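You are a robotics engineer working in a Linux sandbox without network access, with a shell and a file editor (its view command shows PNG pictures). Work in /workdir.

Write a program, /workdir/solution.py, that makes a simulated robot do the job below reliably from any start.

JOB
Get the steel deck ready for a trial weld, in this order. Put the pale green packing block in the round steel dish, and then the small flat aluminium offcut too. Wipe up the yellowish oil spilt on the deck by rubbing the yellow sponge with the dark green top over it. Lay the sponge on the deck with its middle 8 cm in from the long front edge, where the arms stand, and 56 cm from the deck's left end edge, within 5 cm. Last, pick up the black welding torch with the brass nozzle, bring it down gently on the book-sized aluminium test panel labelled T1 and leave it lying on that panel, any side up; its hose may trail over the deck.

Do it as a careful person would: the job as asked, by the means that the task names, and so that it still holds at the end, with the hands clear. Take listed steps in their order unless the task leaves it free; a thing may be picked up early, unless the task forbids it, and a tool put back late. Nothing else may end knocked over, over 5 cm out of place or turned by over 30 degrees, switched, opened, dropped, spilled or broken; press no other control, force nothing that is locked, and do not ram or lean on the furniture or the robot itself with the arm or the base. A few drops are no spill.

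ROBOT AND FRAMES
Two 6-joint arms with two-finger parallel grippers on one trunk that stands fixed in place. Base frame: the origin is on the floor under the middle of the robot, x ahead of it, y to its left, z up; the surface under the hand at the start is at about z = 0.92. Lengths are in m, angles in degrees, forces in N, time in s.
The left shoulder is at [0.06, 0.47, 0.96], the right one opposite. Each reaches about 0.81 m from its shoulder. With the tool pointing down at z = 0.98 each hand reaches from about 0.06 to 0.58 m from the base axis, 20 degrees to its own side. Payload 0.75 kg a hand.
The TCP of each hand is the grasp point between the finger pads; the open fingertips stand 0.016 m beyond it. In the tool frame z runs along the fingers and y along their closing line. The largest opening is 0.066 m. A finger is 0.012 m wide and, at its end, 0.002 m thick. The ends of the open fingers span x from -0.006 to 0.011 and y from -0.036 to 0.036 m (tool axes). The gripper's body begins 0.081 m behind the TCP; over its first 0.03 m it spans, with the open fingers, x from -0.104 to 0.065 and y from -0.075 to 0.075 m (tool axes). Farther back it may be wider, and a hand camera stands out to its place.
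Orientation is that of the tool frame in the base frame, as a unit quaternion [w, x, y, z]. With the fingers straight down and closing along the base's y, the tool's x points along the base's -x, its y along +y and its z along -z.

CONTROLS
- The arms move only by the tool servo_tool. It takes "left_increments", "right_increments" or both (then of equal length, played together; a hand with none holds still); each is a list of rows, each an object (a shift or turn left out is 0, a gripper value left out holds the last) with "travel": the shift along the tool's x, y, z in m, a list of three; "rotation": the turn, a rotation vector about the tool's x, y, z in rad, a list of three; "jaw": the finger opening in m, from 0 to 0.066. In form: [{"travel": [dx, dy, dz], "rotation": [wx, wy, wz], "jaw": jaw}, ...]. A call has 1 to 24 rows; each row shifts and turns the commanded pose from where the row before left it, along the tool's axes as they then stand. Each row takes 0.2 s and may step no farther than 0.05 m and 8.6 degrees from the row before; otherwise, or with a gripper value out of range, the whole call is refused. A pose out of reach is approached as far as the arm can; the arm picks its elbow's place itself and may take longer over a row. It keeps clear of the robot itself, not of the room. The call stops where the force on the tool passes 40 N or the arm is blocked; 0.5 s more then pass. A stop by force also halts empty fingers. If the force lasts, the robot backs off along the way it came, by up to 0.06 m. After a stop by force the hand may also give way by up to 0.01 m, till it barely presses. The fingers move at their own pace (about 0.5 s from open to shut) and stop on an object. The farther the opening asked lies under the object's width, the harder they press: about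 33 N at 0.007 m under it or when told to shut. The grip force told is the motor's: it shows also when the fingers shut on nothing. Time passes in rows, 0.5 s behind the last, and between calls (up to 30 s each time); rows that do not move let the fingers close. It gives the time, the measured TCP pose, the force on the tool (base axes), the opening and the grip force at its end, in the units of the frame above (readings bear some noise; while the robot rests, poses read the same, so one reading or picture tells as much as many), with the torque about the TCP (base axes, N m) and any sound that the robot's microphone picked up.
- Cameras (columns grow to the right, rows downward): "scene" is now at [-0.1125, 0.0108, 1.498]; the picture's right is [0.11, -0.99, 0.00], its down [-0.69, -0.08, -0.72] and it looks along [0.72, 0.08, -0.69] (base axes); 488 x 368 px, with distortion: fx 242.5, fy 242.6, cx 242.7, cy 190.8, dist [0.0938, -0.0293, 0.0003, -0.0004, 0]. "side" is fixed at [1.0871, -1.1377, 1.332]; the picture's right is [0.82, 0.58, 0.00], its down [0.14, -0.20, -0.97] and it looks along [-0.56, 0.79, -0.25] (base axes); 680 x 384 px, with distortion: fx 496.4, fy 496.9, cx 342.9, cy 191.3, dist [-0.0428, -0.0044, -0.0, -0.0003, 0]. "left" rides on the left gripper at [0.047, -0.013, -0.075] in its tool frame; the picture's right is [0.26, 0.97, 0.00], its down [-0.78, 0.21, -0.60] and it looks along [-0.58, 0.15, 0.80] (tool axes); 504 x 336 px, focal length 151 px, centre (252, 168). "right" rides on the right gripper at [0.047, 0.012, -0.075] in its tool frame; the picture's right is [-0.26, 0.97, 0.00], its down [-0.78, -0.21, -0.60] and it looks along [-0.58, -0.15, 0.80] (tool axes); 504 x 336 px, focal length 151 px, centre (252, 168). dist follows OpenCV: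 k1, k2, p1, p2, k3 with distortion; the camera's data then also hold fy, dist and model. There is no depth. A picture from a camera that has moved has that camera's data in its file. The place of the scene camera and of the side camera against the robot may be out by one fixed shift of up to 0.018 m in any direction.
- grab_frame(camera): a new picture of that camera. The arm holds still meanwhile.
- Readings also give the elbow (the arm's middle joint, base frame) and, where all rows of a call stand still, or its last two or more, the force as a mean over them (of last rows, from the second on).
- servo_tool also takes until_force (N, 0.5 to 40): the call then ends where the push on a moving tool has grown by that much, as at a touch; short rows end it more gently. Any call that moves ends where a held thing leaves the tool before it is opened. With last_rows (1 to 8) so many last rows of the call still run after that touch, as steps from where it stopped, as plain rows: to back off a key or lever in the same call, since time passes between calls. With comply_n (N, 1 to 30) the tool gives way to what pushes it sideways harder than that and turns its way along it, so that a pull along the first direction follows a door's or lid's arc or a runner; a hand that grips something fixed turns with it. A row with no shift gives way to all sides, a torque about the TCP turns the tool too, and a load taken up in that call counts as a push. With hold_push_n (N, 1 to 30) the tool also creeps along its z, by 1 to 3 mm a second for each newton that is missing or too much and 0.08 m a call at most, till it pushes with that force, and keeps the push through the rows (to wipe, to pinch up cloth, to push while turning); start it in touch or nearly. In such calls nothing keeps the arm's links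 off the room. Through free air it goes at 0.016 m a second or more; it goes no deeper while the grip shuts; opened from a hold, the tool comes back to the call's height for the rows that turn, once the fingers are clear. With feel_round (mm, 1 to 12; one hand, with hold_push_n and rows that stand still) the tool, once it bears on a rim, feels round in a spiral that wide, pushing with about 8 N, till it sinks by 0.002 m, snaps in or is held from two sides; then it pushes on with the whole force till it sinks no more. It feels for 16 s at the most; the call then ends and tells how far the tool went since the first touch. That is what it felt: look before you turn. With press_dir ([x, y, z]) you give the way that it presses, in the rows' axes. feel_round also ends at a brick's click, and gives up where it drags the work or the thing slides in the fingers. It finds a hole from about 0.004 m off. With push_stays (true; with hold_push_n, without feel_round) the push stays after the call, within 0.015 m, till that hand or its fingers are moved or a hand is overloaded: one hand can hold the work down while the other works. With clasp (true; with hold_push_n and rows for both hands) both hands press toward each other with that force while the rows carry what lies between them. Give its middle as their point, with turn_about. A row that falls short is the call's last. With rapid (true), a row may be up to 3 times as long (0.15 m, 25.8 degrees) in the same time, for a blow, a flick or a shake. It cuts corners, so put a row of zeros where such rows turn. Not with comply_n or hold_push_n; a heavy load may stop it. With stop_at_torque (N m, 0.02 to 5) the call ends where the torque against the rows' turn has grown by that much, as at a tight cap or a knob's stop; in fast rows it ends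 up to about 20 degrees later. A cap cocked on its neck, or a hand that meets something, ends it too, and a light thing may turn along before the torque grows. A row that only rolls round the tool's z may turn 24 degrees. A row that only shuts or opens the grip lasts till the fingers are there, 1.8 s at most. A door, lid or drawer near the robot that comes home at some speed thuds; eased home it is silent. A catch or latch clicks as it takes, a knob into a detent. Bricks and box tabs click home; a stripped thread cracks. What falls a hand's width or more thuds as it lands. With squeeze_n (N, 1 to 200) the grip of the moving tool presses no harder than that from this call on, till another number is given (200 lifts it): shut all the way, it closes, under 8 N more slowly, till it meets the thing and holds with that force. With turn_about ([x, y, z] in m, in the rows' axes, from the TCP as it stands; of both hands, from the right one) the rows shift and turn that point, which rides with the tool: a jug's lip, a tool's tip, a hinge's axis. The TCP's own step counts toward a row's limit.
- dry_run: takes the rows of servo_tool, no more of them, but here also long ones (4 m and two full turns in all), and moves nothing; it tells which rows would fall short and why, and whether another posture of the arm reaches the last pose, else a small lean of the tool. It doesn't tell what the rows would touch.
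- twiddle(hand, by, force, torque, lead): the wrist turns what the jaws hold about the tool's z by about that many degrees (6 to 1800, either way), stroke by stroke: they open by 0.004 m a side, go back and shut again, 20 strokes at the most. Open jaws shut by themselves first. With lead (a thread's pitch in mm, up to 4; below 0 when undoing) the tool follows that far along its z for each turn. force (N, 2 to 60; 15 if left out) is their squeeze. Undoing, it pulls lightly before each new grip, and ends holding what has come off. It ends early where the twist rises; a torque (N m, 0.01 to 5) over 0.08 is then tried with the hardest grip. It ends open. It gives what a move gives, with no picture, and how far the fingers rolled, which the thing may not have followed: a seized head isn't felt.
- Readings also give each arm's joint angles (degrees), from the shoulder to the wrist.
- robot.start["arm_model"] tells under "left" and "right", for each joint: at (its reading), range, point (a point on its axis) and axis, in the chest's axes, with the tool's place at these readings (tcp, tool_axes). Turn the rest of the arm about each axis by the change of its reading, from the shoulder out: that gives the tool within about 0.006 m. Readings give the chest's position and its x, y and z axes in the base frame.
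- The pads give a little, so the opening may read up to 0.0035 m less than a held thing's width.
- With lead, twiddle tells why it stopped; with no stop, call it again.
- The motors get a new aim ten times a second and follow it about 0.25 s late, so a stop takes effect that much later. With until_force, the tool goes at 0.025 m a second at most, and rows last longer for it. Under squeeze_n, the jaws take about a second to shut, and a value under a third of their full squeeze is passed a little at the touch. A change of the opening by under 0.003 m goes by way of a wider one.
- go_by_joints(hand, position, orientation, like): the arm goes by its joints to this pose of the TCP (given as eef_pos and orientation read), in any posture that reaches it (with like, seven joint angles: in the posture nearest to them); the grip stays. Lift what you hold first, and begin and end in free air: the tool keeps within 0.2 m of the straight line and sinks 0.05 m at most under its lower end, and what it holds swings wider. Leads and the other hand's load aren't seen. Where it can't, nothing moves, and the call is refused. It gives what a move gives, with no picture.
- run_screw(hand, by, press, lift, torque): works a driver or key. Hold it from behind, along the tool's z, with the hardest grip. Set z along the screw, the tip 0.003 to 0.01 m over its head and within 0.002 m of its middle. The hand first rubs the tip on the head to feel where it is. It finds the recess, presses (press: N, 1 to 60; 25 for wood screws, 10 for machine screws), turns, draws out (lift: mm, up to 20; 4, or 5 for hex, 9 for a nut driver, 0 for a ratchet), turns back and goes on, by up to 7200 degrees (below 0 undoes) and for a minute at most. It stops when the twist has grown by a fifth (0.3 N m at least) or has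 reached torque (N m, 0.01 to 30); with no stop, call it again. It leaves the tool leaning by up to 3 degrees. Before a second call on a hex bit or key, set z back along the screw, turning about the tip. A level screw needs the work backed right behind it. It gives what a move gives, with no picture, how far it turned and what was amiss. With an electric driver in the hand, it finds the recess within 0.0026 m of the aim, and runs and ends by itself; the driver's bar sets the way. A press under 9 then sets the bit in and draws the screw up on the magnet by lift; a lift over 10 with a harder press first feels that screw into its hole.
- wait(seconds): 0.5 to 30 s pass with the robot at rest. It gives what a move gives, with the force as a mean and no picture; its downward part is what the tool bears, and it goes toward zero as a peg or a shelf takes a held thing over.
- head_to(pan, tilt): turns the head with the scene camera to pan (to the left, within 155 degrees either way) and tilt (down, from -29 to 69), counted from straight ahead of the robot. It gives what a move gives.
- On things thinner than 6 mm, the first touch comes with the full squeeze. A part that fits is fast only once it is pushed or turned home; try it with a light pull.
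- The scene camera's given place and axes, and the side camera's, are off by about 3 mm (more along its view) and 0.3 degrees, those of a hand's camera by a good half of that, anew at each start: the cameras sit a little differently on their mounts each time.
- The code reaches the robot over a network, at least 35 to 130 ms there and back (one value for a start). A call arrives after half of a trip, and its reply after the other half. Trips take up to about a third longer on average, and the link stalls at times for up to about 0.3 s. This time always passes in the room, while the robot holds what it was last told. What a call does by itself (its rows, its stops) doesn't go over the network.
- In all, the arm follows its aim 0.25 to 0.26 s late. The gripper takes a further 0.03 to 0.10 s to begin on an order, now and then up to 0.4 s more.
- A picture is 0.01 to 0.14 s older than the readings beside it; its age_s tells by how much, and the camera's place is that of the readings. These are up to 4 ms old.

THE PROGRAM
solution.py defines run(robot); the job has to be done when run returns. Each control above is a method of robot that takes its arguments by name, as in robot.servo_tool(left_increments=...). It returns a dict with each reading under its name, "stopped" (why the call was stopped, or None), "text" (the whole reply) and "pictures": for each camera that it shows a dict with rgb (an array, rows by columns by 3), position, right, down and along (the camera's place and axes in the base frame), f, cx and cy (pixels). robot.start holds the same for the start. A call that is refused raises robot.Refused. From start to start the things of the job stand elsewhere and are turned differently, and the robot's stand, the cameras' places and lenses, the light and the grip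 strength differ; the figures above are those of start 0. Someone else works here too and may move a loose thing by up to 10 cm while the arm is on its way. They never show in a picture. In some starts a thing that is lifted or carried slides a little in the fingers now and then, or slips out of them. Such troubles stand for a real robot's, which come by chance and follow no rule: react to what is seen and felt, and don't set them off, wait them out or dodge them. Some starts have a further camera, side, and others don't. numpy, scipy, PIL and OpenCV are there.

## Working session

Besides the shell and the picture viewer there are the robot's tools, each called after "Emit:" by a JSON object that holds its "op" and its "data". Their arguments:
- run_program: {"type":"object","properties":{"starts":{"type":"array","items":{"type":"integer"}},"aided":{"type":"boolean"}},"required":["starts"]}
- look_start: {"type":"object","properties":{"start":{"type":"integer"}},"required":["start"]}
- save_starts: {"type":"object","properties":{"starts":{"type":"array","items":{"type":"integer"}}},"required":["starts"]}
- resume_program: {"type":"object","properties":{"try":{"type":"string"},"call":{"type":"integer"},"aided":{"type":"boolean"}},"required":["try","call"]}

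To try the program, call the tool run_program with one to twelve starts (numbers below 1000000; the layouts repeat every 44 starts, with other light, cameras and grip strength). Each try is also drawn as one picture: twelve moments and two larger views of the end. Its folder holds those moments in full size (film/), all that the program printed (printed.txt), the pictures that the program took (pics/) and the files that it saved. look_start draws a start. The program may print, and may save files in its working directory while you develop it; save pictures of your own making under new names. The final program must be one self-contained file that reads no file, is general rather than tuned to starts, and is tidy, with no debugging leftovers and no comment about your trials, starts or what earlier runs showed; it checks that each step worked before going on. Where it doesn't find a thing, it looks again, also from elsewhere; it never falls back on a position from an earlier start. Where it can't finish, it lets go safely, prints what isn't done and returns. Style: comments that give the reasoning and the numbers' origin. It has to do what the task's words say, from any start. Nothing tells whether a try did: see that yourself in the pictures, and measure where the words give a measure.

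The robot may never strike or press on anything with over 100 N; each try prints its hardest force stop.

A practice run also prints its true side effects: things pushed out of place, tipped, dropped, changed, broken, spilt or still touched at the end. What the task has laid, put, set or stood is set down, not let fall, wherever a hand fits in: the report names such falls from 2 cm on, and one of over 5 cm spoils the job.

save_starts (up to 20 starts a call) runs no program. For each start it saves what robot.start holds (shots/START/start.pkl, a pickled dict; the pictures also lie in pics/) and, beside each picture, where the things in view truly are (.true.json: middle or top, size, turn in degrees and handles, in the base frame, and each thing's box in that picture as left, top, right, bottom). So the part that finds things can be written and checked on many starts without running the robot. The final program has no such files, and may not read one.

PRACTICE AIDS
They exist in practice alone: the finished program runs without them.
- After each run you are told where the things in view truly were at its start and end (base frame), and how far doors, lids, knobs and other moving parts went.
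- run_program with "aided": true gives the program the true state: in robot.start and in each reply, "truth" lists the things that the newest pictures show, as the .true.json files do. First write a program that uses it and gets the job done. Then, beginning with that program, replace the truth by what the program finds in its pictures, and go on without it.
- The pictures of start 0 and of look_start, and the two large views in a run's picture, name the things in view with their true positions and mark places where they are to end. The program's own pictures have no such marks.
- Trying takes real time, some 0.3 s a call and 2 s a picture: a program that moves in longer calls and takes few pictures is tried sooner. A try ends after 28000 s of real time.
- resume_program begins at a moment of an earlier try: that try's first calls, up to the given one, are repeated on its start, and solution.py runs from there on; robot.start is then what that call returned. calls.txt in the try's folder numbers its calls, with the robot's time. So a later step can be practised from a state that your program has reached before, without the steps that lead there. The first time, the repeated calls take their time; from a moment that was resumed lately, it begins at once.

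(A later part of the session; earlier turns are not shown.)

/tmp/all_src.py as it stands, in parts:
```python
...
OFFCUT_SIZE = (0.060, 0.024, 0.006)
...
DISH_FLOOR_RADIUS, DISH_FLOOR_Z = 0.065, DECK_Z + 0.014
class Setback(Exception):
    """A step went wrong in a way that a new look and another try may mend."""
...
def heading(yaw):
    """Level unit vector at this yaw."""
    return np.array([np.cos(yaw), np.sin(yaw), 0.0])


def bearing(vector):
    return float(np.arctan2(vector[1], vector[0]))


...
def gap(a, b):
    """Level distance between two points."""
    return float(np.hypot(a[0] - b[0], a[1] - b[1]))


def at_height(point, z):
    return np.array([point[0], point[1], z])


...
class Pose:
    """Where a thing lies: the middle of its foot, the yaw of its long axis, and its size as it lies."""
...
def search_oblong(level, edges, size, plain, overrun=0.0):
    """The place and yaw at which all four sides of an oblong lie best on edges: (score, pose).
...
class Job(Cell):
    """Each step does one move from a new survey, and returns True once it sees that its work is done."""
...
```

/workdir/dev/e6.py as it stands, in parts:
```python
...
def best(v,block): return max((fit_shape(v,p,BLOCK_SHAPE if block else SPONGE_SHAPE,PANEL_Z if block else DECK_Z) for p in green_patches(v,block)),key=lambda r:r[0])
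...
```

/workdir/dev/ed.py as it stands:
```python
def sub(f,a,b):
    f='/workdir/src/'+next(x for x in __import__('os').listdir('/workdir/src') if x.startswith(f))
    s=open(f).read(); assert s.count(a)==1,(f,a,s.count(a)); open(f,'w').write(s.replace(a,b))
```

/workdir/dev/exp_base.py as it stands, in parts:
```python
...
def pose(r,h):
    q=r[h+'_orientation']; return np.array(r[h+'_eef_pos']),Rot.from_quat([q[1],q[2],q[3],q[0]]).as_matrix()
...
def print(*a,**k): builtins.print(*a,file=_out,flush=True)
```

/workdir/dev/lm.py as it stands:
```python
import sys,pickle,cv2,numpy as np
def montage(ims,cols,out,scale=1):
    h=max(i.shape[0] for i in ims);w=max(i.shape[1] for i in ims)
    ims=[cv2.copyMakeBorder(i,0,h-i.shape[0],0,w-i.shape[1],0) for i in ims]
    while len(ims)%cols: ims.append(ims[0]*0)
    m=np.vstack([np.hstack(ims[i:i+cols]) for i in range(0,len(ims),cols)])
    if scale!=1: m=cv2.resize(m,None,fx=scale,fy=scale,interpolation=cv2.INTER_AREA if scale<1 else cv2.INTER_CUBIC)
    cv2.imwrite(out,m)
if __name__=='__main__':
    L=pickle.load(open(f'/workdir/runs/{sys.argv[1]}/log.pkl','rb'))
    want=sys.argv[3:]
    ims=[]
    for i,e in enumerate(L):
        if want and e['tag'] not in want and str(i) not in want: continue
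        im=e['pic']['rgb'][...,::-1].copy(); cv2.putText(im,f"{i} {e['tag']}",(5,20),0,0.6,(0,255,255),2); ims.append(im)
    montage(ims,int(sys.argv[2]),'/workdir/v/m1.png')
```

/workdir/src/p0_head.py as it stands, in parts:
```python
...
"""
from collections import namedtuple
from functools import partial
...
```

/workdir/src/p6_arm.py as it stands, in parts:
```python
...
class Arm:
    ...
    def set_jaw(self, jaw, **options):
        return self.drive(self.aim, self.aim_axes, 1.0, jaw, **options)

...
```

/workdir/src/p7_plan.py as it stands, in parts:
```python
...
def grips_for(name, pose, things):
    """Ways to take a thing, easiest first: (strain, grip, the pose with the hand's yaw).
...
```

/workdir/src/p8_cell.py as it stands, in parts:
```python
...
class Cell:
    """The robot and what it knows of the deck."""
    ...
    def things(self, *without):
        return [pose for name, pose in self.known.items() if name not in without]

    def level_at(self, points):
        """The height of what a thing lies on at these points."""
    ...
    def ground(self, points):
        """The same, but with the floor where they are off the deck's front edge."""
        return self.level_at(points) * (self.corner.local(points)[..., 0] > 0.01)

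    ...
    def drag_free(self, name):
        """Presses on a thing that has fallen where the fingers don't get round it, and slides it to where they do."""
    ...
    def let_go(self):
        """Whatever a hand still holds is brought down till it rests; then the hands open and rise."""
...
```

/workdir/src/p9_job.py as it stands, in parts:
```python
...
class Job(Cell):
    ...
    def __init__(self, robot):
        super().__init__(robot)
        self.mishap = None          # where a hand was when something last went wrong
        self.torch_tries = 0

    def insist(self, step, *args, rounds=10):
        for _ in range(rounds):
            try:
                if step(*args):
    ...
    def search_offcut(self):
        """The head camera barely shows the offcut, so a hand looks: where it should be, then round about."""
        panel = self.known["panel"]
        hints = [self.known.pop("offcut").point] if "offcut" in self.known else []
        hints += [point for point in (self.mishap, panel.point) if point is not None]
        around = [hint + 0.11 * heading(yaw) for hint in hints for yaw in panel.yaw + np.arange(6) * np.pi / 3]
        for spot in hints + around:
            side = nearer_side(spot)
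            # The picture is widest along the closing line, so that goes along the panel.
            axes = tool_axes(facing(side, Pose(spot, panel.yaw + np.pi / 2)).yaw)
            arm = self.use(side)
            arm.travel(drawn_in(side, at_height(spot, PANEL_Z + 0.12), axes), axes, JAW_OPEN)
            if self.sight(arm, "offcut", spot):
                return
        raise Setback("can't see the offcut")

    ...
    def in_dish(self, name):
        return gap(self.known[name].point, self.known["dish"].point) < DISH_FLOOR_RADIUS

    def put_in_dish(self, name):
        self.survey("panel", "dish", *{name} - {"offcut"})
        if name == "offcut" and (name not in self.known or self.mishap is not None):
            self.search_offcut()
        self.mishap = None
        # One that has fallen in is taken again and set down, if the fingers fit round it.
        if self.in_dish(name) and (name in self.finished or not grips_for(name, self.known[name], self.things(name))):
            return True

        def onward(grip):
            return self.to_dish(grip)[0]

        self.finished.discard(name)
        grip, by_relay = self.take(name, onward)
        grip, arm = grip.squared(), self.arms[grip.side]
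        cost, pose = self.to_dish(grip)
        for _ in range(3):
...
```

```bash
cd /workdir && cat src/p3_edges.py src/p4_deck.py src/p5_torch.py; cat dev/spy.py; cat dev/build.sh
```

```text
# ---------------------------------------------------------------- bare metal things, by their edges

class Edges:
    """The slopes of a map's brightness. Metal on metal shows little else than its outline."""

    def __init__(self, view, level, faint):
        self.light = level.of(view.light)
        shade = blur(np.log(np.maximum(self.light, 0.05)), 0.7)
        self.slope = [cv2.Sobel(shade, -1, 0, 1) / 8, cv2.Sobel(shade, -1, 1, 0) / 8]     # along x, along y
        self.seen, self.faint = level.seen, faint

    def across(self, yaw):
        """0 to 1: how clearly an edge runs across this direction. One of slope `faint` counts half."""
        cos, sin = np.float32([np.cos(yaw), np.sin(yaw)])
        normal = np.abs(self.slope[0] * cos + self.slope[1] * sin)
        askew = np.abs(self.slope[1] * cos - self.slope[0] * sin)
        return blur(np.where(self.seen, normal / (normal + 2 * askew + self.faint), np.float32(0.15)), 0.8)


class Hairlines:
    """The thin dark lines of a map, and the dark flanks of its steps; soft shadows don't count."""

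    def __init__(self, view, level, faint):
        self.light = level.of(view.light)
        shade = blur(np.log(np.maximum(self.light, 0.05)), 0.9)
        self.bend = [cv2.Sobel(shade, -1, dx, dy) / (4 * faint) for dx, dy in ((0, 2), (1, 1), (2, 0))]
        # Where the picture is burnt out to white, a line may well be there and not show.
        self.seen = level.seen & (level.of(blur(view.rgb.min(2), 0.7)) < 252)
        self.unseen = np.where(level.seen, np.float32(0.25), np.float32(0.1))

    def across(self, yaw):
        """Up to 1 on a line across this direction. Grain gives either sign and cancels along a side."""
        cos, sin = np.float32([np.cos(yaw), np.sin(yaw)])
        bend = self.bend[0] * cos ** 2 + self.bend[1] * 2 * cos * sin + self.bend[2] * sin ** 2
        return np.where(self.seen, np.clip(bend, -1, 1), self.unseen)


def mean_over(image, outline, cell):
    """For each cell of a map, the mean over a line or convex area that is placed about that cell."""
    half = int(np.abs(outline).max() / cell) + 2
    kernel = np.zeros((2 * half + 1, 2 * half + 1), np.float32)
    cv2.fillConvexPoly(kernel, np.rint((outline[:, 1::-1] / cell + half) * 8).astype(np.int32), 1.0, shift=3)
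    return cv2.filter2D(image, -1, kernel / kernel.sum(), borderType=cv2.BORDER_REPLICATE)


def search_oblong(level, edges, size, plain, overrun=0.0):
    """The place and yaw at which all four sides of an oblong lie best on edges: (score, pose).

    plain is 1 where the map looks like the thing's top, and less where it doesn't.
    A long side counts for less if its line runs on past a corner, as far as overrun.
    """
    best = (0.0, None)
    for yaw in np.radians(np.arange(-90, 90, 3)):
        frame = Pose(np.zeros(3), yaw)
        corners = frame.place(oblong(*size[:2]))
        long_sides, ends = edges.across(yaw + np.pi / 2), edges.across(yaw)
        sides = []
        for i in range(4):
            image, start, end = (long_sides, ends)[i % 2], corners[i], corners[(i + 1) % 4]
            sides.append(mean_over(image, np.array([start, end]), level.cell))
            if overrun and i % 2 == 0:
                past = np.outer((0.3, 1.0), end - start) * overrun / size[0]
                beyond = np.maximum(mean_over(image, end + past, level.cell), mean_over(image, start - past, level.cell))
                sides[-1] -= np.maximum(beyond - 0.3, 0.0)
        # A cell's slack allows for a scale error. By the geometric mean, one
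        # strong line can't make up for sides that aren't there.
        sides = [cv2.dilate(side, np.ones((3, 3))) for side in sides]
        score = np.prod(np.maximum(sides, 0.0) + np.float32(0.05), axis=0) ** 0.25
        score *= mean_over(plain, 0.85 * corners, level.cell)
        cell = np.unravel_index(score.argmax(), score.shape)
        if score[cell] > best[0]:
            best = (float(score[cell]), Pose(level.points[cell] - size[2] * UP, yaw, size))
    return best


def find_panel(view, corner):
    # The search ends short of the deck's own corner, which would pass for two of the panel's sides.
    level = Map(view, corner.place((0.21, -0.8, PANEL_SIZE[2])), (0.33, 0.62), 0.003)
    edges = Edges(view, level, 0.012)
    # Aluminium is brighter than the steel. What is nearly black is the torch, which may lie on it.
    bright = np.clip((edges.light - 0.5) / 0.65, 0, 1)
    return search_oblong(level, edges, PANEL_SIZE, np.where(level.seen & (edges.light > 0.5), bright, np.float32(0.7)))


def find_offcut(view, z, near, reach, ground):
    """Looks from a hand, within reach of a point, for the offcut lying at height z: (score, pose).

    ground(points) gives the height of what it would lie on. That rules out the edges of the panel and the deck.
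    """
    level = Map(view, at_height(near, z + OFFCUT_SIZE[2]), (reach + 0.035,) * 2, 0.001)
    lines = Hairlines(view, level, 0.008)
    # The panel's label is of about the same size, but bears dark writing. The block and the oil have colour.
    marked = lines.light < 0.8 * cv2.medianBlur(np.uint8(np.clip(lines.light * 100, 0, 255)), 21) / 100
    tinted = np.maximum(np.abs(level.of(view.green)), level.of(view.yellow)) > 0.09
    plain = np.where(level.seen, np.where(marked | tinted | (lines.light < 0.5), -8.0, 1.0), 0.6)
    return search_oblong(level, lines, OFFCUT_SIZE, np.float32(plain - 0.7 * (ground(level.points) != z)), 0.025)


def find_dish(view, near, reach):
    """The place where both the rim and the edge of the floor lie best on edges: (score, pose)."""
    cell = 0.003 if view.tcp is None else 0.0015
    yaws = np.arange(20) * np.pi / 20
    score = 1.0
    for radius, z in ((DISH_RIM_RADIUS, DISH_RIM_Z), (DISH_FLOOR_RADIUS, DISH_FLOOR_Z)):
        level = Map(view, at_height(near, z), np.minimum(reach, (0.3, 0.7)) + DISH_RIM_RADIUS, cell)
        edges = Edges(view, level, 0.02)
        ring = 0.0
        for yaw in yaws:
            found = np.dstack([edges.across(yaw) * level.seen, level.seen]).astype(np.float32)
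            for spoke in (radius * heading(yaw), -radius * heading(yaw)):
                ring += cv2.warpAffine(found, np.c_[np.eye(2), -spoke[1::-1] / cell], level.seen.shape[::-1])
        # The fingers and what they hold may hide up to half of the circle at no cost.
        score = score * np.sqrt(ring[..., 0] / np.maximum(ring[..., 1], len(yaws)))
    best = np.unravel_index(score.argmax(), score.shape)
    return float(score[best]), Pose(at_height(level.points[best], DECK_Z))


# ---------------------------------------------------------------- the deck and the oil

def find_corner(view):
    """The deck's front left corner, with the yaw that points from the front edge inward; or None."""
    x, y = np.meshgrid(np.arange(0.1, 0.6, 0.003), np.arange(-0.4, 1.0, 0.003), indexing="ij")
    shade = np.log(np.maximum(view.light, 0.05))
    ahead = np.abs(y[0]) < 0.35                 # the stretch of the front edge between the arms
    best = None
    for yaw in np.radians(np.arange(-10, 10.1, 0.5)):
        points = Pose((0, 0, DECK_Z), yaw).place(np.stack([x, y, 0 * x], -1))
        pixels, seen = view.look_up(points)
        flat = sample(shade, pixels)
        # Coming from the robot, the plate's dark side gives way to its top, which stays bright.
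        rise = np.median((flat[4:] - flat[:-4])[:, ahead], axis=1)
        profile = np.median(flat[:, ahead], axis=1)
        stays_bright = np.array([profile[i + 4:i + 40].min() > -0.5 for i in range(len(rise) - 1)] + [False])
        front = int((rise * stays_bright).argmax())
        if stays_bright[front] and (best is None or rise[front] > best[0]):
            best = (rise[front], front + 2, points, flat, seen, yaw)
    if best is None or best[0] < 0.1:
        return None
    _, front, points, flat, seen, yaw = best

    # The left edge is a step down to the darker floor that runs square to the front edge.
    # It must show over three quarters of 0.27 m, which nothing that lies on the deck does.
    top = slice(front + 4, front + 94)
    step = (flat[top, :-6] - flat[top, 6:]) * (seen[top, :-6] & seen[top, 6:])
    score = np.percentile(step, 25, axis=0) * (y[0, 3:-3] > 0.2)
    if score.max() < 0.1:                       # the true step is 0.2 or more, any other under 0.06
        return None
    return Pose(points[front, score.argmax() + 3] - 0.011 * heading(yaw), yaw)      # the dark bevel is 11 mm wide


def oil_spots(view, middle, half, least):
    """The patches, as arrays of points, that are yellower than the deck by at least so much.

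    Oil is about 0.15 yellower than the deck and neither greener nor redder. That
    tells it from rust and brass, which are redder, and from the far yellower sponge.
    """
    level = Map(view, at_height(middle, DECK_Z), half, 0.003)
    yellow, green = level.of(view.yellow), level.of(view.green)
    patches = blobs((yellow - np.median(yellow[level.seen]) > least) & level.seen, 6)
    return [level.points[patch] for patch in patches
            if np.percentile(yellow[patch], 90) < 0.28 and np.median(np.abs(green[patch])) < 0.04
            and np.median(level.of(view.value)[patch]) > 0.55]


# ---------------------------------------------------------------- the torch

# The torch's pose is that of its handle, with the yaw toward the hose.
HANDLE_RADIUS = 0.018
HANDLE_RISE = 0.021                 # of its axis over what it lies on
HANDLE_SIZE = (0.137, 2 * HANDLE_RADIUS, HANDLE_RISE + HANDLE_RADIUS)
RINGS_AT = np.array([0.021, 0.0, 0.0])
NOZZLE_AT = np.array([-0.185, -0.034, 0.0])
NOZZLE_ROOT_AT = np.array([-0.165, -0.02, 0.0])
TORCH_MIDDLE_AT = np.array([-0.06, -0.015, 0.0])
NOZZLE_RADIUS = 0.011
NOZZLE_SIZE = (0.056, 2 * NOZZLE_RADIUS, 2 * NOZZLE_RADIUS)
NOZZLE_SHAPE = np.array([(x, r * np.cos(a), NOZZLE_RADIUS + r * np.sin(a))
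                         for x, r in ((-0.028, 0.009), (0.0, NOZZLE_RADIUS), (0.028, 0.009))
                         for a in np.arange(8) * np.pi / 4])


def teal_spots(view, z, near, reach):
    """The middles of the few most teal patches at this height."""
    level = Map(view, at_height(near, z), (min(reach, 0.4), reach), 0.002)
    plausible = (view.yellow < 0.5 * view.green) & (view.light < 0.7)
    teal = blur(level.of(blur(view.green * plausible, 0.8)) * level.seen, 3)      # merges the three rings
    for _ in range(4):
        peak = np.unravel_index(teal.argmax(), teal.shape)
        if teal[peak] < 0.02:
            return
        patch = next(patch for patch in blobs(teal > 0.6 * teal[peak], 1) if patch[peak])
        yield level.points[patch].mean(0)
        teal[grow(patch, 12)] = 0


def find_torch(view, z, near, reach):
    """Teal rings on a thick dark bar that has a red trigger ahead of them: (score, pose)."""
    dark = np.clip((0.65 - view.light) / 0.25, 0, 1) * (view.green > -0.1)
    red = np.clip((-view.green - 0.05) / 0.1, 0, 1) * (view.yellow < 0.08)
    bar = np.arange(-0.075, 0.036, 0.01)
    # Each cue: a picture, where on the torch it should be high, and what counts where that is hidden.
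    cues = ((dark, lattice(bar, (-0.014, -0.007, 0, 0.007, 0.014)), 0.7),                     # handle
            (1 - dark, lattice(bar, (-0.032, -0.024, 0.024, 0.032)), 0.5),                    # deck beside it
            (0.5 + dark / 2, lattice(np.arange(-0.15, -0.09, 0.01), (-0.004, 0, 0.004)), 0.9),    # neck
            (0.4 + 6 * red, lattice((-0.055, -0.045, -0.035), np.arange(-0.035, 0.036, 0.007)), 0.4))    # trigger
    best = (0.0, None)
    # What shows of the rings is their upper side. That places them along the handle,
    # while the ray through their middle goes on to meet the handle's axis.
    for upper in teal_spots(view, z + HANDLE_RISE + 0.75 * HANDLE_RADIUS, near, reach):
        spot = view.on_level(view.project(upper), z + HANDLE_RISE)
        for yaw in np.radians(np.arange(0, 360, 3)):
            spots = spot + np.arange(-0.012, 0.0121, 0.0015)[:, None] * heading(yaw + np.pi / 2)
            score = 1.0
            for image, local, unknown in cues:
                pixels, seen = view.look_up(spots[:, None] + local @ turn(yaw * UP).T)
                score = score * np.minimum(np.where(seen, sample(image, pixels), unknown).mean(1), 1.0)
            if score.max() > best[0]:
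                axis = Pose(at_height(spots[score.argmax()], z), yaw)
                best = (float(score.max()), Pose(axis.place(axis.local(upper) * (1, 0, 0) - RINGS_AT), yaw, HANDLE_SIZE))
    return best


def find_nozzle(view, torch, z):
    """The brass piece about 0.19 m ahead of the handle's middle, with its yaw toward the handle; or None."""
    brass = (view.green < -0.04) & (view.yellow > 0.05) & ~view.hidden      # both redder and yellower than the deck
    reach = 1 if view.tcp is None else 4        # closes the highlight that runs along the nozzle
    for patch in blobs(~grow(~grow(brass, reach), reach), 12 if view.tcp is None else 150):
        along, across, _ = torch.local(view.on_level(np.argwhere(patch).mean(0)[::-1], z + NOZZLE_RADIUS))
        if abs(along - NOZZLE_AT[0]) < 0.05 and abs(across) < 0.08:
            score, pose, _ = fit_shape(view, [(patch, NOZZLE_SHAPE)], NOZZLE_SIZE, z)
            if score > 0.35:
                return Pose(pose.point, torch.yaw + wrap(pose.yaw - torch.yaw, np.pi), NOZZLE_SIZE)
    return None




# ======================= development only
import pickle as _pickle, time as _time
_out=open('out.txt','w')
def note(*a):
    print(*[np.round(x,4) if isinstance(x,(np.ndarray,float,np.floating)) else x for x in a],file=_out,flush=True)
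np.set_printoptions(suppress=True,linewidth=200)
_arms={}
_init=Arm.__init__
def _ini(self,robot,side): _init(self,robot,side); _arms[side]=self
Arm.__init__=_ini
class Spy:
    def __init__(s,robot):
        s._r=robot;s.start=robot.start;s.Refused=robot.Refused;s.log=[];s.truth={};s.last=robot.start;s.n=0;s.tag='';s.upd(robot.start)
    def upd(s,r):
        for t in r.get('truth') or []: s.truth[t['name']]=t
    def __getattr__(s,k):
        f=getattr(s._r,k)
        def g(**kw):
            r=f(**kw);s.upd(r);s.n+=1
            if k=='grab_frame':
                c=kw['camera'];s.log.append(dict(tag=s.tag,n=s.n,cam=c,pic=r['pictures'][c],r={a:b for a,b in s.last.items() if a!='pictures'},truth=dict(s.truth),seen=r.get('truth')))
                note(f'  #{s.n} PIC {len(s.log)-1} {c} {s.tag}')
            elif 'clock' in r:
                s.last=r
                for h in SIDES:
                    if h+'_increments' in kw or kw.get('hand')==h:
                        o={a:b for a,b in kw.items() if 'increments' not in a and a not in('press_dir','like','orientation','hand')}
                        q=r[h+'_orientation'];z=Rotation.from_quat([q[1],q[2],q[3],q[0]]).as_matrix()[:,2]
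                        A=_arms.get(h)
                        d=f"d{np.round((np.array(r[h+'_eef_pos'])-A.aim)*1000).astype(int).tolist()} t{np.degrees(np.cross(A.aim_axes[:,2],z))[:2].round(1).tolist()}" if A else ''
                        note(f"  #{s.n} {r['clock']} {h[0]}{len(kw.get(h+'_increments',[]))} {o or ''} {r[h+'_eef_pos']} {d} F{np.round(r[h+'_contact_force']).astype(int).tolist()} e{r[h+'_joint angles'][3]:.0f} j{r[h+'_joint angles'][4]:.0f},{r[h+'_joint angles'][5]:.0f} w={r[h+'_gripper_width']} g={r[h+'_grasp_force']}",(r['stopped'] or '')[:200],*[l[:150] for l in r['text'].split('\n') if 'out of reach' in l],*[f'{a}={b}' for a,b in r.items() if 'sound' in a or 'heard' in a or 'microph' in a])
            return r
        return g
    def save(s):
        for e in s.log:
            e['pic']=dict(e['pic'])
        _pickle.dump(s.log,open('log.pkl','wb'))
def _f(x):
    if isinstance(x,Pose): return f"P({x.point[0]:.3f},{x.point[1]:.3f},{x.point[2]:.3f},{np.degrees(wrap(x.yaw)):.0f}{'' if x.size is None else ' w%.0f'%(x.size[1]*1000)})"
    if isinstance(x,Grip): return f"G({x.name} {x.side} p{np.degrees(x.pitch):.0f} r{np.degrees(x.roll):.0f} o{x.offset*1000:.0f})"
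    if isinstance(x,Arm): return x.side
    if isinstance(x,View) or callable(x): return '.'
    if isinstance(x,(tuple,list)): return '('+','.join(_f(y) for y in x)+')'
    if isinstance(x,(np.ndarray,float,np.floating)): return str(np.round(x,3))
    return str(x)
def _trace(cls,n):
    f=getattr(cls,n)
    def g(self,*a,**k):
        note('>',n,*[_f(x) for x in a]); old=self.robot.tag; self.robot.tag=n[:6]+':'+next((getattr(x,'name',x) for x in a if isinstance(x,(str,Grip))),'')
        try: r=f(self,*a,**k)
        except Setback as e:
            note('<!',n,e); raise
        finally: self.robot.tag=old
        if r is not None: note('<',n,_f(r))
        if n=='survey': note('   known',*[k+_f(v) for k,v in self.known.items()],'corner',_f(self.corner),'bias',_f(self.head_error),'oil',None if self.oil is None else (len(self.oil),_f(self.oil.mean(0))))
        if n=='survey' and self.robot.truth: note('   truth',*[f"{k}{v.get('centre',v.get('top'))}{v.get('yaw','')}" for k,v in self.robot.truth.items()])
        return r
    setattr(cls,n,g)
for _n in('survey','glance','sight','take','close_in','carry','set_down','stage','let_go'): _trace(Cell,_n)
for _n in('search_offcut','put_in_dish','nudge_sponge','wipe','wipe_and_lay','draw_torch_near','lay_torch'): _trace(Job,_n)
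def _score(n):
    f=globals()[n]
    def g(view,*a,**k):
        r=f(view,*a,**k)
        if view.tcp is not None or r[0]<ENOUGH[n[5:]]+.06: note('     ',n,'%.2f'%r[0],_f(r[1]),*([np.degrees(r[2][:2]).round(1),round(r[2][2]*1000,1)] if len(r)>2 and r[2] is not None and view.tcp is not None else []))
        return r
    globals()[n]=g
for _n in('find_panel','find_dish','find_block','find_offcut','find_sponge','find_torch'): _score(_n)
_oil=oil_spots
def oil_spots(v,m,h,l):
    r=_oil(v,m,h,l); note('      oil',[(len(p),p.mean(0)[:2].round(3).tolist()) for p in r]); return r
_run=run
def run(robot):
    s=Spy(robot)
    try: _run(s)
    finally: s.save(); note('calls',s.n,'pics',len(s.log),'cpu',_time.process_time())
#!/bin/bash
cd /workdir
if [ "$1" = final ]; then cat src/p*.py > solution.py
elif [ -n "$1" ]; then cat src/p*.py dev/$1 dev/spy.py > solution.py
else cat src/p*.py dev/spy.py > solution.py; fi
python3 -m py_compile solution.py; wc -l solution.py; date
```

```bash
cd /workdir && pgrep -af python | head; wc -l /tmp/a.txt /tmp/t50_n.txt; cat dev/t50.py; tail -5 /tmp/a.txt | cut -c1-300
```

```text
   0 /tmp/a.txt
 117 /tmp/t50_n.txt
 117 total
import core
from core import *
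C=pickle.load(open('/tmp/offc.pkl','rb'))
sel=sys.argv[1]
class J(Cell):
    def __init__(s): s.known={};s.head_errors=[]
res=[]
for run,i,cam,pic,r,t,P,D,dish in C:
    if sel=='g' and '118' not in run or sel=='n' and '118' in run: continue
    j=J();c=np.array(t['centre']);v=hview(pic,r,cam)
    j.known['panel']=Pose(at_height(P['centre'],DECK_Z),np.radians(P['yaw']),PANEL_SIZE);j.head_corner=Pose(at_height(np.array(D['top'])+(-.36,.75,0),DECK_Z))
    j.known['dish']=Pose(at_height(dish['centre'],DECK_Z))
    ENOUGH['offcut']=0.0
    sc=[]
    f0=find_offcut
    def f1(view,z,*a,**k):
        s,p=f0(view,z,*a,**k);sc.append((s-0.15*(p is not None and z!=j.level_at(p.point)),p));return s,p
    core.find_offcut=f1
    near=v.tcp+0.0 if gap(v.tcp,c)<.12 else (v.tcp+c)/2
    p,_=j.find(v,'offcut',near,.13);core.find_offcut=f0
    s=max(x[0] for x in sc if x[1] is p) if p is not None else 0
    ok=p is not None and gap(p.point,c)<.022 and abs(wrap(p.yaw-np.radians(t['yaw']),np.pi))<.2
    zok=p is not None and abs(p.point[2]-t['foot_top_z'][0])<.003
    clip=(v.rgb.min(2)>=250)[~v.hidden].mean()
    res.append((s,ok,zok));print(run[:3],run[9:],i,'%.2f'%s,'ok' if ok and zok else 'okZ' if ok else 'FALSE',(p.point*1000).round() if p is not None and not ok else '','clip %.2f'%clip,file=open('/tmp/t50_'+sel+'.txt','a' if len(res)>1 else 'w'))
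R=np.array(res,float);g=(R[:,1]*R[:,2])>0
print(sel,len(R),'true',g.sum(),np.sort(R[g,0])[:12].round(2),np.percentile(R[g,0],[25,50]).round(2),'\n false',np.sort(R[~g,0])[::-1][:15].round(2))
```

```bash
cd /workdir && grep -v " ok " /tmp/t50_n.txt | sort -k4 -r | head -20; echo; grep " ok " /tmp/t50_n.txt | awk '{print $4}' | sort | head -30 | tr '\n' ' '; echo; grep -c " ok " /tmp/t50_n.txt; ls dev/e*.py; cat dev/e12.py
```

```text
017 115 8 0.79 FALSE [ 258. -287.  942.] clip 0.06
017 115 7 0.72 FALSE [ 258. -284.  942.] clip 0.05
017 90 11 0.65 FALSE [ 484. -526.  942.] clip 0.09
017 90 9 0.63 FALSE [ 399. -580.  920.] clip 0.25
014 48 10 0.61 FALSE [ 406. -237.  942.] clip 0.08
014 46 10 0.57 FALSE [ 426. -578.  920.] clip 0.00
014 61 11 0.57 FALSE [ 396. -408.  942.] clip 0.07
017 104 26 0.55 FALSE [ 481. -222.  942.] clip 0.04
017 105 11 0.54 FALSE [ 394. -411.  942.] clip 0.07
017 105 9 0.53 FALSE [ 409. -394.  942.] clip 0.10
017 104 27 0.49 FALSE [ 433. -227.  942.] clip 0.00
017 96 11 0.49 FALSE [ 380. -331.  920.] clip 0.01
014 61 9 0.47 FALSE [ 474. -419.  920.] clip 0.00
017 104 24 0.44 FALSE [444. -16. 942.] clip 0.02
017 104 25 0.42 FALSE [ 379. -223.  942.] clip 0.02

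0.53 0.59 0.59 0.59 0.59 0.60 0.60 0.62 0.64 0.65 0.65 0.66 0.66 0.66 0.67 0.70 0.71 0.72 0.72 0.73 0.73 0.73 0.75 0.75 0.75 0.76 0.76 0.76 0.77 0.78 
103
dev/e10.py
dev/e11.py
dev/e12.py
dev/e2.py
dev/e3.py
dev/e4.py
dev/e5.py
dev/e6.py
dev/e7.py
dev/ed.py
dev/exp_base.py
_shut=Arm.shut
UPBY=[0.0]
def shut2(self,jaw,squeeze,thing):
    z=self.point[2]
    for _ in range(10):
        if self.point[2]>z+UPBY[0]-0.0005: break
        self.shift(0.003*UP)
    _shut(self,jaw,8,thing); w=self.jaw
    self.set_jaw(jaw,squeeze_n=squeeze); self.set_jaw(jaw)
    print('   up %.1f w %.1f -> %.1f g %.1f'%((self.point[2]-z)*1000,w*1000,self.jaw*1000,self.grip_force))
Arm.shut=shut2
def run(robot):
    job=Job(robot)
    for sq,up in ((20,0),(20,0),(20,0),(20,0),(200,0),(200,0),(20,0.002),(200,0.002)):
        HOLDS['block']=HOLDS['block']._replace(squeeze=sq);UPBY[0]=up
        try:
            job.survey('panel','dish','block')
            grip,_=job.take('block')
            arm=job.arms[grip.side];t0=arm.reading['clock'];ws=[arm.jaw]
            P=job.known['panel'];yaw=arm.yaw
            try:
                for k in range(10):
                    job.carry(grip,Pose(P.place((0.035*(-1)**k,-0.0,PANEL_SIZE[2])),yaw+0.5*(-1)**k,BLOCK_SIZE),0.015);ws.append(arm.jaw)
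                pose=Pose(P.place((-0.06 if P.local(np.array(robot.truth['aluminium offcut']['centre']))[0]>0 else 0.06,0,PANEL_SIZE[2])),yaw,BLOCK_SIZE);job.carry(grip,pose);job.set_down(grip,pose)
            finally:
                print('sq',sq,'p%.0f'%np.degrees(grip.pitch),'%.0fs'%(arm.reading['clock']-t0),np.round(np.array(ws+[arm.jaw])*1000,1).tolist())
        except Setback as e:
            print('sq',sq,e);job.let_go()
```

```bash
cd /workdir/dev && cat mm.py | head -30; ls ../runs | grep 017; python3 mm.py 2 017_start115:7,8 2>&1 | tail -3; grep -n "find_offcut\|truth" ../runs/017_start115/out.txt | head -12 | cut -c1-400
```

```text
import sys,pickle,cv2
from lm import montage
ims=[];C={}
for a in sys.argv[2:]:
    r,i=a.split(':')
    for k in i.split(','):
        if r not in C: C[r]=pickle.load(open(f'/workdir/runs/{r}/log.pkl','rb'))
        e=C[r][int(k)];im=e['pic']['rgb'][...,::-1].copy();cv2.putText(im,f"{r[-6:]} {k} {e['tag']}",(5,20),0,0.6,(0,255,255),2);ims.append(im)
montage(ims,int(sys.argv[1]),'/workdir/v/m1.png')
017_start104
017_start105
017_start111
017_start115
017_start118
017_start130
017_start131
017_start88
017_start90
017_start91
017_start96
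017_start98
10:   truth packing block[0.296, -0.298, 0.95]-76.0 steel parts dish[0.293, 0.068, 0.941]-164.0 aluminium offcut[0.323, -0.404, 0.945]-76.0 sponge[0.545, -0.017, 0.936] steel deck[0.57, -0.3, 0.92]-90.0 welding torch[0.641, -0.442, 0.938]-90.0 aluminium test panel[0.33, -0.351, 0.931]-76.0 pliers[0.342, 0.299, 0.928]-90.0 gas nozzle[0.54, -0.352, 0.93]-90.0 torch trigger[0.662, -0.453, 0.939] oran
76:   truth packing block[0.313, 0.062, 0.942]-120.0 steel parts dish[0.293, 0.068, 0.941]-164.0 aluminium offcut[0.323, -0.404, 0.945]-76.0 sponge[0.545, -0.017, 0.936] steel deck[0.57, -0.3, 0.92]-90.0 welding torch[0.641, -0.442, 0.938]-90.0 aluminium test panel[0.33, -0.351, 0.931]-76.0 pliers[0.342, 0.299, 0.928]-90.0 gas nozzle[0.54, -0.352, 0.93]-90.0 torch trigger[0.662, -0.453, 0.939] ora
82:      find_offcut 0.56 P(0.332,-0.409,0.920,-78 w24)
83:      find_offcut 0.84 P(0.328,-0.406,0.942,-78 w24)
90:      find_offcut 0.60 P(0.319,-0.395,0.920,-75 w24)
91:      find_offcut 0.61 P(0.259,-0.285,0.942,-78 w24)
97:      find_offcut 0.53 P(0.320,-0.395,0.920,-75 w24)
98:      find_offcut 0.64 P(0.259,-0.287,0.942,-78 w24)
143:      find_offcut 0.67 P(0.228,0.092,0.920,-6 w24)
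144:      find_offcut 0.68 P(0.275,0.090,0.942,57 w24)
145:      find_offcut 0.63 P(0.224,0.085,0.934,-3 w24)
156:   truth packing block[0.312, 0.061, 0.942]-119.0 steel parts dish[0.293, 0.067, 0.941]-164.0 aluminium offcut[0.277, 0.088, 0.937]-120.0 sponge[0.545, -0.017, 0.936] steel deck[0.57, -0.3, 0.92]-90.0 welding torch[0.641, -0.442, 0.938]-90.0 aluminium test panel[0.337, -0.348, 0.931]-75.0 pliers[0.342, 0.299, 0.928]-90.0 gas nozzle[0.54, -0.352, 0.93]-90.0 torch trigger[0.662, -0.453, 0.939] o
```

View /workdir/v/m1.png

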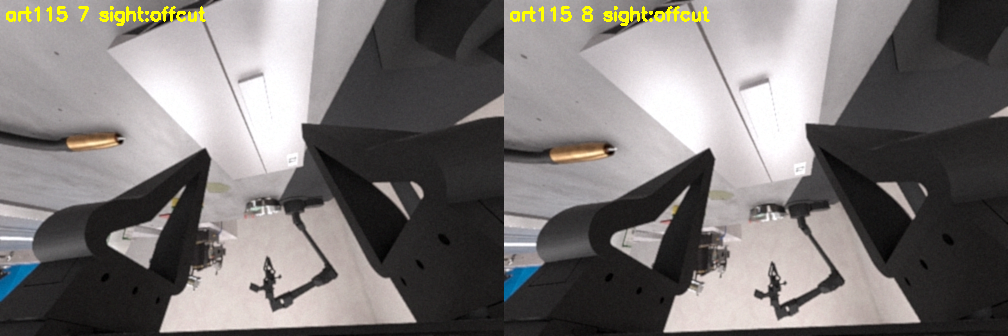

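```bash
cd /workdir && kill 8216; PYTHONPATH=/workdir/dev python3 - <<'EOF'
from ed import sub
sub('p3', '''    return search_oblong(level, lines, OFFCUT_SIZE, np.float32(plain - 0.7 * (ground(level.points) != z)), 0.025)
''', '''    plain -= 0.7 * (ground(level.points) != z)
    plain -= np.maximum(np.linalg.norm((level.points - near)[..., :2], axis=-1) - 0.03, 0.0)      # a tenth less 0.13 m off
    return search_oblong(level, lines, OFFCUT_SIZE, np.float32(plain), 0.025)
''')
sub('p9', '''        self.torch_tries = 0

    def insist(self, step, *args, rounds=10):
        for _ in range(rounds):
''', '''        self.tries = Counter()      # of the moves that are varied, or given up, when they come round again

    def insist(self, step, *args, rounds=14):
        for _ in range(rounds):
''')
sub('p9', '''        around = [hint + 0.11 * heading(yaw) for hint in hints for yaw in panel.yaw + np.arange(6) * np.pi / 3]
''', '''        # The glare that hides it moves with the camera, so no two searches look from the same places.
        self.tries["search"] += 1
        yaws = self.tries["search"] + np.arange(5) * 2 * np.pi / 5
        around = [hint + way * heading(yaw + 10 * way) for way in (0.06, 0.12) for hint in hints for yaw in yaws]
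''')
sub('p9', '''        # One that has fallen in is taken again and set down, if the fingers fit round it.
        if self.in_dish(name) and (name in self.finished or not grips_for(name, self.known[name], self.things(name))):
            return True
''', '''        stuck = len(self.failed_grips) > 2 or not grips_for(name, self.known[name], self.things(name))
        # One that has fallen in is taken again and set down, if the fingers can be got round it.
        if self.in_dish(name) and (name in self.finished or stuck and self.tries["drag " + name] > 1):
            return True
        if stuck:
            self.tries["drag " + name] += 1
            self.drag_free(name)
            return False
''')
import re
s=open('src/p9_job.py').read().replace('self.torch_tries','self.tries["torch"]')
open('src/p9_job.py','w').write(s)
sub('p0','from collections import namedtuple','from collections import Counter, namedtuple')
s=open('dev/spy.py').read().replace("'stage','let_go')","'stage','let_go','drag_free')")
open('dev/spy.py','w').write(s)
EOF
grep -n 'tries' src/p9_job.py; grep -n "failed_grips" src/*.py
```

```text
12:        self.tries = Counter()      # of the moves that are varied, or given up, when they come round again
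33:        self.tries["search"] += 1
34:        yaws = self.tries["search"] + np.arange(5) * 2 * np.pi / 5
70:        if self.in_dish(name) and (name in self.finished or stuck and self.tries["drag " + name] > 1):
73:            self.tries["drag " + name] += 1
274:        if "torch" in self.finished and rings > -0.01 and middle > 0.025 and (nozzle > -0.01 or self.tries["torch"] > 1):
285:        places = self.torch_places(held, 0.8 if self.tries["torch"] else 0.4)
299:        self.tries["torch"] += 1
src/p8_cell.py:20:        self.failed_grips = []      # since the last one that held
src/p8_cell.py:160:                              for failed in self.failed_grips)
src/p8_cell.py:168:            self.failed_grips.append(grip)
src/p8_cell.py:174:                self.failed_grips = []
src/p8_cell.py:176:            self.failed_grips.pop()
src/p8_cell.py:247:        self.failed_grips = []
src/p9_job.py:68:        stuck = len(self.failed_grips) > 2 or not grips_for(name, self.known[name], self.things(name))
```

```bash
cd /workdir && PYTHONPATH=/workdir/dev python3 - <<'EOF'
from ed import sub
sub('p8', '''        self.known[name] = Pose(at_height(thing.point + best[1], self.level_at(thing.point + best[1])), thing.yaw, thing.size)
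        self.failed_grips = []
''', '''        self.known[name] = Pose(at_height(thing.point + best[1], self.level_at(thing.point + best[1])), thing.yaw, thing.size)
''')
sub('p9', '''            self.tries["drag " + name] += 1
''', '''            self.tries["drag " + name] += 1
            self.failed_grips = []
''')
EOF
cat > dev/e13.py <<'EOF'
# practice only: let the held thing go at chosen distances from the dish's middle, to test the recovery
_carry=Cell.carry
DROPS={}
def carry2(self,grip,pose,clearance=0.025):
    todo=DROPS.get(grip.name)
    if todo and gap(pose.point,self.known['dish'].point)<0.09:
        d=todo.pop(0);arm=self.arms[grip.side];dish=self.known['dish'].point
        way=heading(bearing(np.array([0.3,-0.35,0])-dish))
        _carry(self,grip,Pose(at_height(dish+d*way,DISH_FLOOR_Z),pose.yaw,pose.size),clearance)
        print('drop',grip.name,d,np.round(arm.point,3))
        arm.set_jaw(0.06);arm.load=None
        raise Setback('test drop')
    return _carry(self,grip,pose,clearance)
Cell.carry=carry2
def run(robot):
    job=Job(robot)
    k=int(abs(robot.start['left_eef_pos'][0])*1e4)%3
    DROPS['block']=[[0.095,0.04],[0.075,0.03],[0.055,0.11]][k]
    DROPS['offcut']=[[0.075],[0.05],[0.09]][k]
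    for n in ('block','offcut'):
        print(n,job.insist(job.put_in_dish,n))
    job.let_go()
EOF
dev/build.sh e13.py
```

```text
1805 solution.py
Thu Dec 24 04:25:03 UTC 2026
```

Emit:
{"op": "run_program", "data": {"starts": [0,3,4,9,16,19], "aided": true}}

```text
start 0: the program ran to its end; ended at 394 s after 267 calls; force stops 0; side effects: sponge was laid on the spill, not wiped over it; picture: runs/021_start0/film.png
truly, at the start (base frame, m): packing block middle [0.378, -0.175, 0.95], turned -104.0 degrees; steel parts dish middle [0.343, 0.229, 0.941], turned 168.0 degrees; aluminium offcut middle [0.351, -0.282, 0.945], turned -104.0 degrees; sponge middle [0.558, 0.105, 0.936]; steel deck top [0.57, -0.15, 0.92], turned -90.0 degrees; welding torch middle [0.641, -0.292, 0.938], turned -90.0 degrees; aluminium test panel middle [0.383, -0.238, 0.931], turned -104.0 degrees; gas nozzle middle [0.54, -0.202, 0.93], turned -90.0 degrees; pliers middle [0.342, 0.449, 0.928], turned -90.0 degrees
truly, at the end (base frame, m): packing block middle [0.351, 0.249, 0.942], turned -39.0 degrees; steel parts dish middle [0.343, 0.229, 0.941], turned 168.0 degrees; aluminium offcut middle [0.334, 0.216, 0.937], turned 141.0 degrees; sponge middle [0.558, 0.105, 0.936]; steel deck top [0.57, -0.15, 0.92], turned -90.0 degrees; welding torch middle [0.641, -0.292, 0.938], turned -90.0 degrees; aluminium test panel middle [0.382, -0.238, 0.931], turned -104.0 degrees; pliers middle [0.342, 0.449, 0.928], turned -90.0 degrees; scouring pad middle [0.66, 0.34, 0.925], turned -78.0 degrees; gas nozzle middle [0.54, -0.202, 0.93], turned -90.0 degrees
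truly, parts that move: torch trigger slides from 0 (shut) to 5 (open) mm: -0 at the start, -0 to -0 on the way, -0 at the end
Trying again: the fingers have a poor hold of the block
drop block 0.055 [0.341 0.177 1.003]
Trying again: the left hand lost its grip
Trying again: the left hand lost its grip
block True
drop offcut 0.09 [0.338 0.138 0.998]
Trying again: the left hand lost its grip
offcut True

start 3: the program ran to its end; ended at 407 s after 287 calls; force stops 0; side effects: shim block tipped; sponge was laid on the spill, not wiped over it; picture: runs/021_start3/film.png
truly, at the start (base frame, m): packing block middle [0.325, -0.389, 0.95], turned 20.0 degrees; steel parts dish middle [0.385, 0.108, 0.941], turned -166.0 degrees; aluminium offcut middle [0.429, -0.352, 0.945], turned 20.0 degrees; sponge middle [0.636, -0.002, 0.936]; steel deck top [0.62, -0.3, 0.92], turned -90.0 degrees; welding torch middle [0.691, -0.442, 0.938], turned -90.0 degrees; aluminium test panel middle [0.375, -0.35, 0.931], turned 20.0 degrees; pliers middle [0.392, 0.299, 0.928], turned -90.0 degrees; gas nozzle middle [0.591, -0.351, 0.93], turned -90.0 degrees; torch trigger middle [0.713, -0.452, 0.939], slid to -0.0 (shut 0.0, open 0.005)
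truly, at the end (base frame, m): packing block middle [0.402, 0.124, 0.942], turned 136.0 degrees; steel parts dish middle [0.386, 0.107, 0.941], turned -167.0 degrees; aluminium offcut middle [0.369, 0.085, 0.937], turned 137.0 degrees; sponge middle [0.636, -0.002, 0.936]; steel deck top [0.62, -0.3, 0.92], turned -90.0 degrees; welding torch middle [0.691, -0.442, 0.938], turned -90.0 degrees; aluminium test panel middle [0.376, -0.351, 0.931], turned 19.0 degrees; pliers middle [0.392, 0.299, 0.928], turned -90.0 degrees; scouring pad middle [0.71, 0.19, 0.925], turned -78.0 degrees; gas nozzle middle [0.591, -0.351, 0.93], turned -90.0 degrees
truly, parts that move: torch trigger slides from 0 (shut) to 5 (open) mm: -0 at the start, -0 to -0 on the way, -0 at the end
drop block 0.055 [0.369 0.061 0.996]
Trying again: the left hand lost its grip
drop block 0.11 [0.336 0.048 1.007]
Trying again: the left hand lost its grip
block True
drop offcut 0.09 [0.364 0.019 0.998]
Trying again: the left hand lost its grip
offcut True

start 4: the program ran to its end; ended at 434 s after 269 calls; force stops 0; side effects: shim block tipped; sponge was laid on the spill, not wiped over it; picture: runs/021_start4/film.png
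truly, at the start (base frame, m): packing block middle [0.354, -0.273, 0.95], turned -103.0 degrees; steel parts dish middle [0.307, 0.084, 0.941], turned 159.0 degrees; aluminium offcut middle [0.329, -0.38, 0.945], turned -103.0 degrees; sponge middle [0.475, 0.109, 0.936]; steel deck top [0.57, -0.3, 0.92], turned -90.0 degrees; welding torch middle [0.641, -0.442, 0.938], turned -90.0 degrees; aluminium test panel middle [0.36, -0.336, 0.931], turned -103.0 degrees; pliers middle [0.342, 0.299, 0.928], turned -90.0 degrees; gas nozzle middle [0.541, -0.351, 0.93], turned -90.0 degrees; torch trigger middle [0.663, -0.452, 0.939], slid to -0.0 (shut 0.0, open 0.005)
truly, at the end (base frame, m): packing block middle [0.291, 0.081, 0.942], turned 114.0 degrees; steel parts dish middle [0.307, 0.084, 0.941], turned 159.0 degrees; aluminium offcut middle [0.336, 0.095, 0.937], turned 113.0 degrees; sponge middle [0.475, 0.109, 0.936]; steel deck top [0.57, -0.3, 0.92], turned -90.0 degrees; welding torch middle [0.641, -0.442, 0.938], turned -90.0 degrees; aluminium test panel middle [0.36, -0.336, 0.931], turned -103.0 degrees; pliers middle [0.342, 0.299, 0.928], turned -90.0 degrees; gas nozzle middle [0.541, -0.351, 0.93], turned -90.0 degrees; scouring pad middle [0.66, 0.19, 0.925], turned -78.0 degrees; torch trigger middle [0.663, -0.452, 0.939], slid to -0.0 (shut 0.0, open 0.005)
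truly, parts that move: torch trigger slides from 0 (shut) to 5 (open) mm: -0 at the start, -0 to -0 on the way, -0 at the end
drop block 0.095 [ 0.313 -0.014  1.008]
Trying again: the right hand lost its grip
drop block 0.04 [0.3   0.045 1.007]
Trying again: the right hand lost its grip
block True
drop offcut 0.075 [0.299 0.001 0.993]
Trying again: the left hand lost its grip
offcut True

start 9: the program ran to its end; ended at 554 s after 399 calls; force stops 0; side effects: sponge was laid on the spill, not wiped over it; picture: runs/021_start9/film.png
truly, at the start (base frame, m): packing block middle [0.353, -0.078, 0.95], turned -108.0 degrees; steel parts dish middle [0.3, 0.346, 0.941], turned 68.0 degrees; aluminium offcut middle [0.32, -0.182, 0.945], turned -108.0 degrees; sponge middle [0.478, 0.341, 0.936]; steel deck top [0.57, -0.05, 0.92], turned -90.0 degrees; welding torch middle [0.641, -0.192, 0.938], turned -90.0 degrees; aluminium test panel middle [0.354, -0.141, 0.931], turned -108.0 degrees; pliers middle [0.342, 0.549, 0.928], turned -90.0 degrees; scouring pad middle [0.66, 0.44, 0.925], turned -78.0 degrees; brass earth block middle [0.506, -0.79, 0.958], turned -90.0 degrees; rubber pad middle [0.5, -0.79, 0.923], turned -88.0 degrees
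truly, at the end (base frame, m): packing block middle [0.299, 0.377, 0.942], turned -14.0 degrees; steel parts dish middle [0.298, 0.35, 0.941], turned 67.0 degrees; aluminium offcut middle [0.297, 0.338, 0.937], turned 163.0 degrees; sponge middle [0.478, 0.341, 0.936]; steel deck top [0.57, -0.05, 0.92], turned -90.0 degrees; welding torch middle [0.641, -0.192, 0.938], turned -90.0 degrees; aluminium test panel middle [0.354, -0.141, 0.931], turned -108.0 degrees; pliers middle [0.342, 0.549, 0.928], turned -90.0 degrees; scouring pad middle [0.66, 0.44, 0.925], turned -78.0 degrees; brass earth block middle [0.506, -0.79, 0.958], turned -90.0 degrees
truly, parts that move: torch trigger slides from 0 (shut) to 5 (open) mm: -0 at the start, -0 to -0 on the way, -0 at the end
Trying again: the left hand lost its grip
drop block 0.11 [0.302 0.236 1.004]
Trying again: the left hand lost its grip
Trying again: the left hand lost its grip
Trying again: the block has moved
Trying again: the block has moved
Trying again: the left hand lost its grip
Trying again: the block has moved
Trying again: the left hand lost its grip
block True
drop offcut 0.09 [0.302 0.263 1.007]
Trying again: the left hand lost its grip
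offcut True

start 16: the program ran to its end; ended at 417 s after 264 calls; force stops 0; side effects: shim block tipped; shim block was dropped, not set down; shim block doesn't lie flat; sponge was laid on the spill, not wiped over it; packing block was let fall 6 cm into its place; picture: runs/021_start16/film.png
truly, at the start (base frame, m): packing block middle [0.428, -0.189, 0.95], turned 77.0 degrees; steel parts dish middle [0.431, 0.262, 0.941], turned -106.0 degrees; aluminium offcut middle [0.453, -0.082, 0.945], turned 77.0 degrees; sponge middle [0.636, 0.214, 0.936]; steel deck top [0.62, -0.1, 0.92], turned -90.0 degrees; welding torch middle [0.691, -0.242, 0.938], turned -90.0 degrees; aluminium test panel middle [0.422, -0.126, 0.931], turned 77.0 degrees; gas nozzle middle [0.591, -0.151, 0.93], turned -90.0 degrees
truly, at the end (base frame, m): packing block middle [0.421, 0.141, 0.936], turned 142.0 degrees; steel parts dish middle [0.429, 0.259, 0.941], turned -108.0 degrees; aluminium offcut middle [0.404, 0.23, 0.937], turned 137.0 degrees; sponge middle [0.636, 0.214, 0.936]; steel deck top [0.62, -0.1, 0.92], turned -90.0 degrees; welding torch middle [0.691, -0.242, 0.938], turned -90.0 degrees; aluminium test panel middle [0.422, -0.126, 0.931], turned 77.0 degrees; pliers middle [0.392, 0.499, 0.928], turned -90.0 degrees; scouring pad middle [0.71, 0.39, 0.925], turned -78.0 degrees
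truly, parts that move: torch trigger slides from 0 (shut) to 5 (open) mm: -0 at the start, -0 to -0 on the way, -0 at the end
drop block 0.055 [0.417 0.211 0.999]
Trying again: the left hand lost its grip
drop block 0.11 [0.407 0.163 1.012]
Trying again: the left hand lost its grip
Trying again: the block is out of reach
Trying again: the block is out of reach
Trying again: the block is out of reach
Trying again: the block is out of reach
Trying again: the block is out of reach
Trying again: the block is out of reach
Trying again: the block is out of reach
Trying again: the block is out of reach
Trying again: the block is out of reach
Trying again: the block is out of reach
Trying again: the block is out of reach
block False
drop offcut 0.09 [0.409 0.177 0.998]
Trying again: the left hand lost its grip
Trying again: the fingers didn't get down round the offcut
offcut True

start 19: the program ran to its end; ended at 518 s after 290 calls; force stops 0; side effects: shim block tipped; sponge was laid on the spill, not wiped over it; aluminium offcut was let fall 3 cm into its place; picture: runs/021_start19/film.png
truly, at the start (base frame, m): packing block middle [0.404, -0.365, 0.95], turned 87.0 degrees; steel parts dish middle [0.294, 0.141, 0.941], turned -105.0 degrees; aluminium offcut middle [0.41, -0.255, 0.945], turned 87.0 degrees; sponge middle [0.461, 0.152, 0.936]; steel deck top [0.57, -0.2, 0.92], turned -90.0 degrees; welding torch middle [0.641, -0.342, 0.938], turned -90.0 degrees; aluminium test panel middle [0.387, -0.304, 0.931], turned 87.0 degrees; gas nozzle middle [0.54, -0.252, 0.93], turned -90.0 degrees; torch trigger middle [0.662, -0.353, 0.939], slid to -0.0 (shut 0.0, open 0.005); pliers middle [0.342, 0.399, 0.928], turned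 -90.0 degrees
truly, at the end (base frame, m): packing block middle [0.283, 0.17, 0.942], turned 103.0 degrees; steel parts dish middle [0.284, 0.148, 0.941], turned -104.0 degrees; aluminium offcut middle [0.295, 0.108, 0.937], turned -164.0 degrees; sponge middle [0.461, 0.152, 0.936]; steel deck top [0.57, -0.2, 0.92], turned -90.0 degrees; welding torch middle [0.641, -0.342, 0.938], turned -90.0 degrees; aluminium test panel middle [0.378, -0.304, 0.931], turned 89.0 degrees; pliers middle [0.342, 0.399, 0.928], turned -90.0 degrees; gas nozzle middle [0.54, -0.252, 0.93], turned -90.0 degrees
truly, parts that move: torch trigger slides from 0 (shut) to 5 (open) mm: -0 at the start, -0 to -0 on the way, -0 at the end
drop block 0.075 [0.294 0.057 1.007]
Trying again: the right hand lost its grip
drop block 0.03 [0.294 0.121 1.001]
Trying again: the left hand lost its grip
block True
drop offcut 0.05 [0.289 0.087 0.997]
Trying again: the left hand lost its grip
Trying again: the fingers didn't get down round the offcut
Trying again: the fingers have a poor hold of the offcut
offcut True
```

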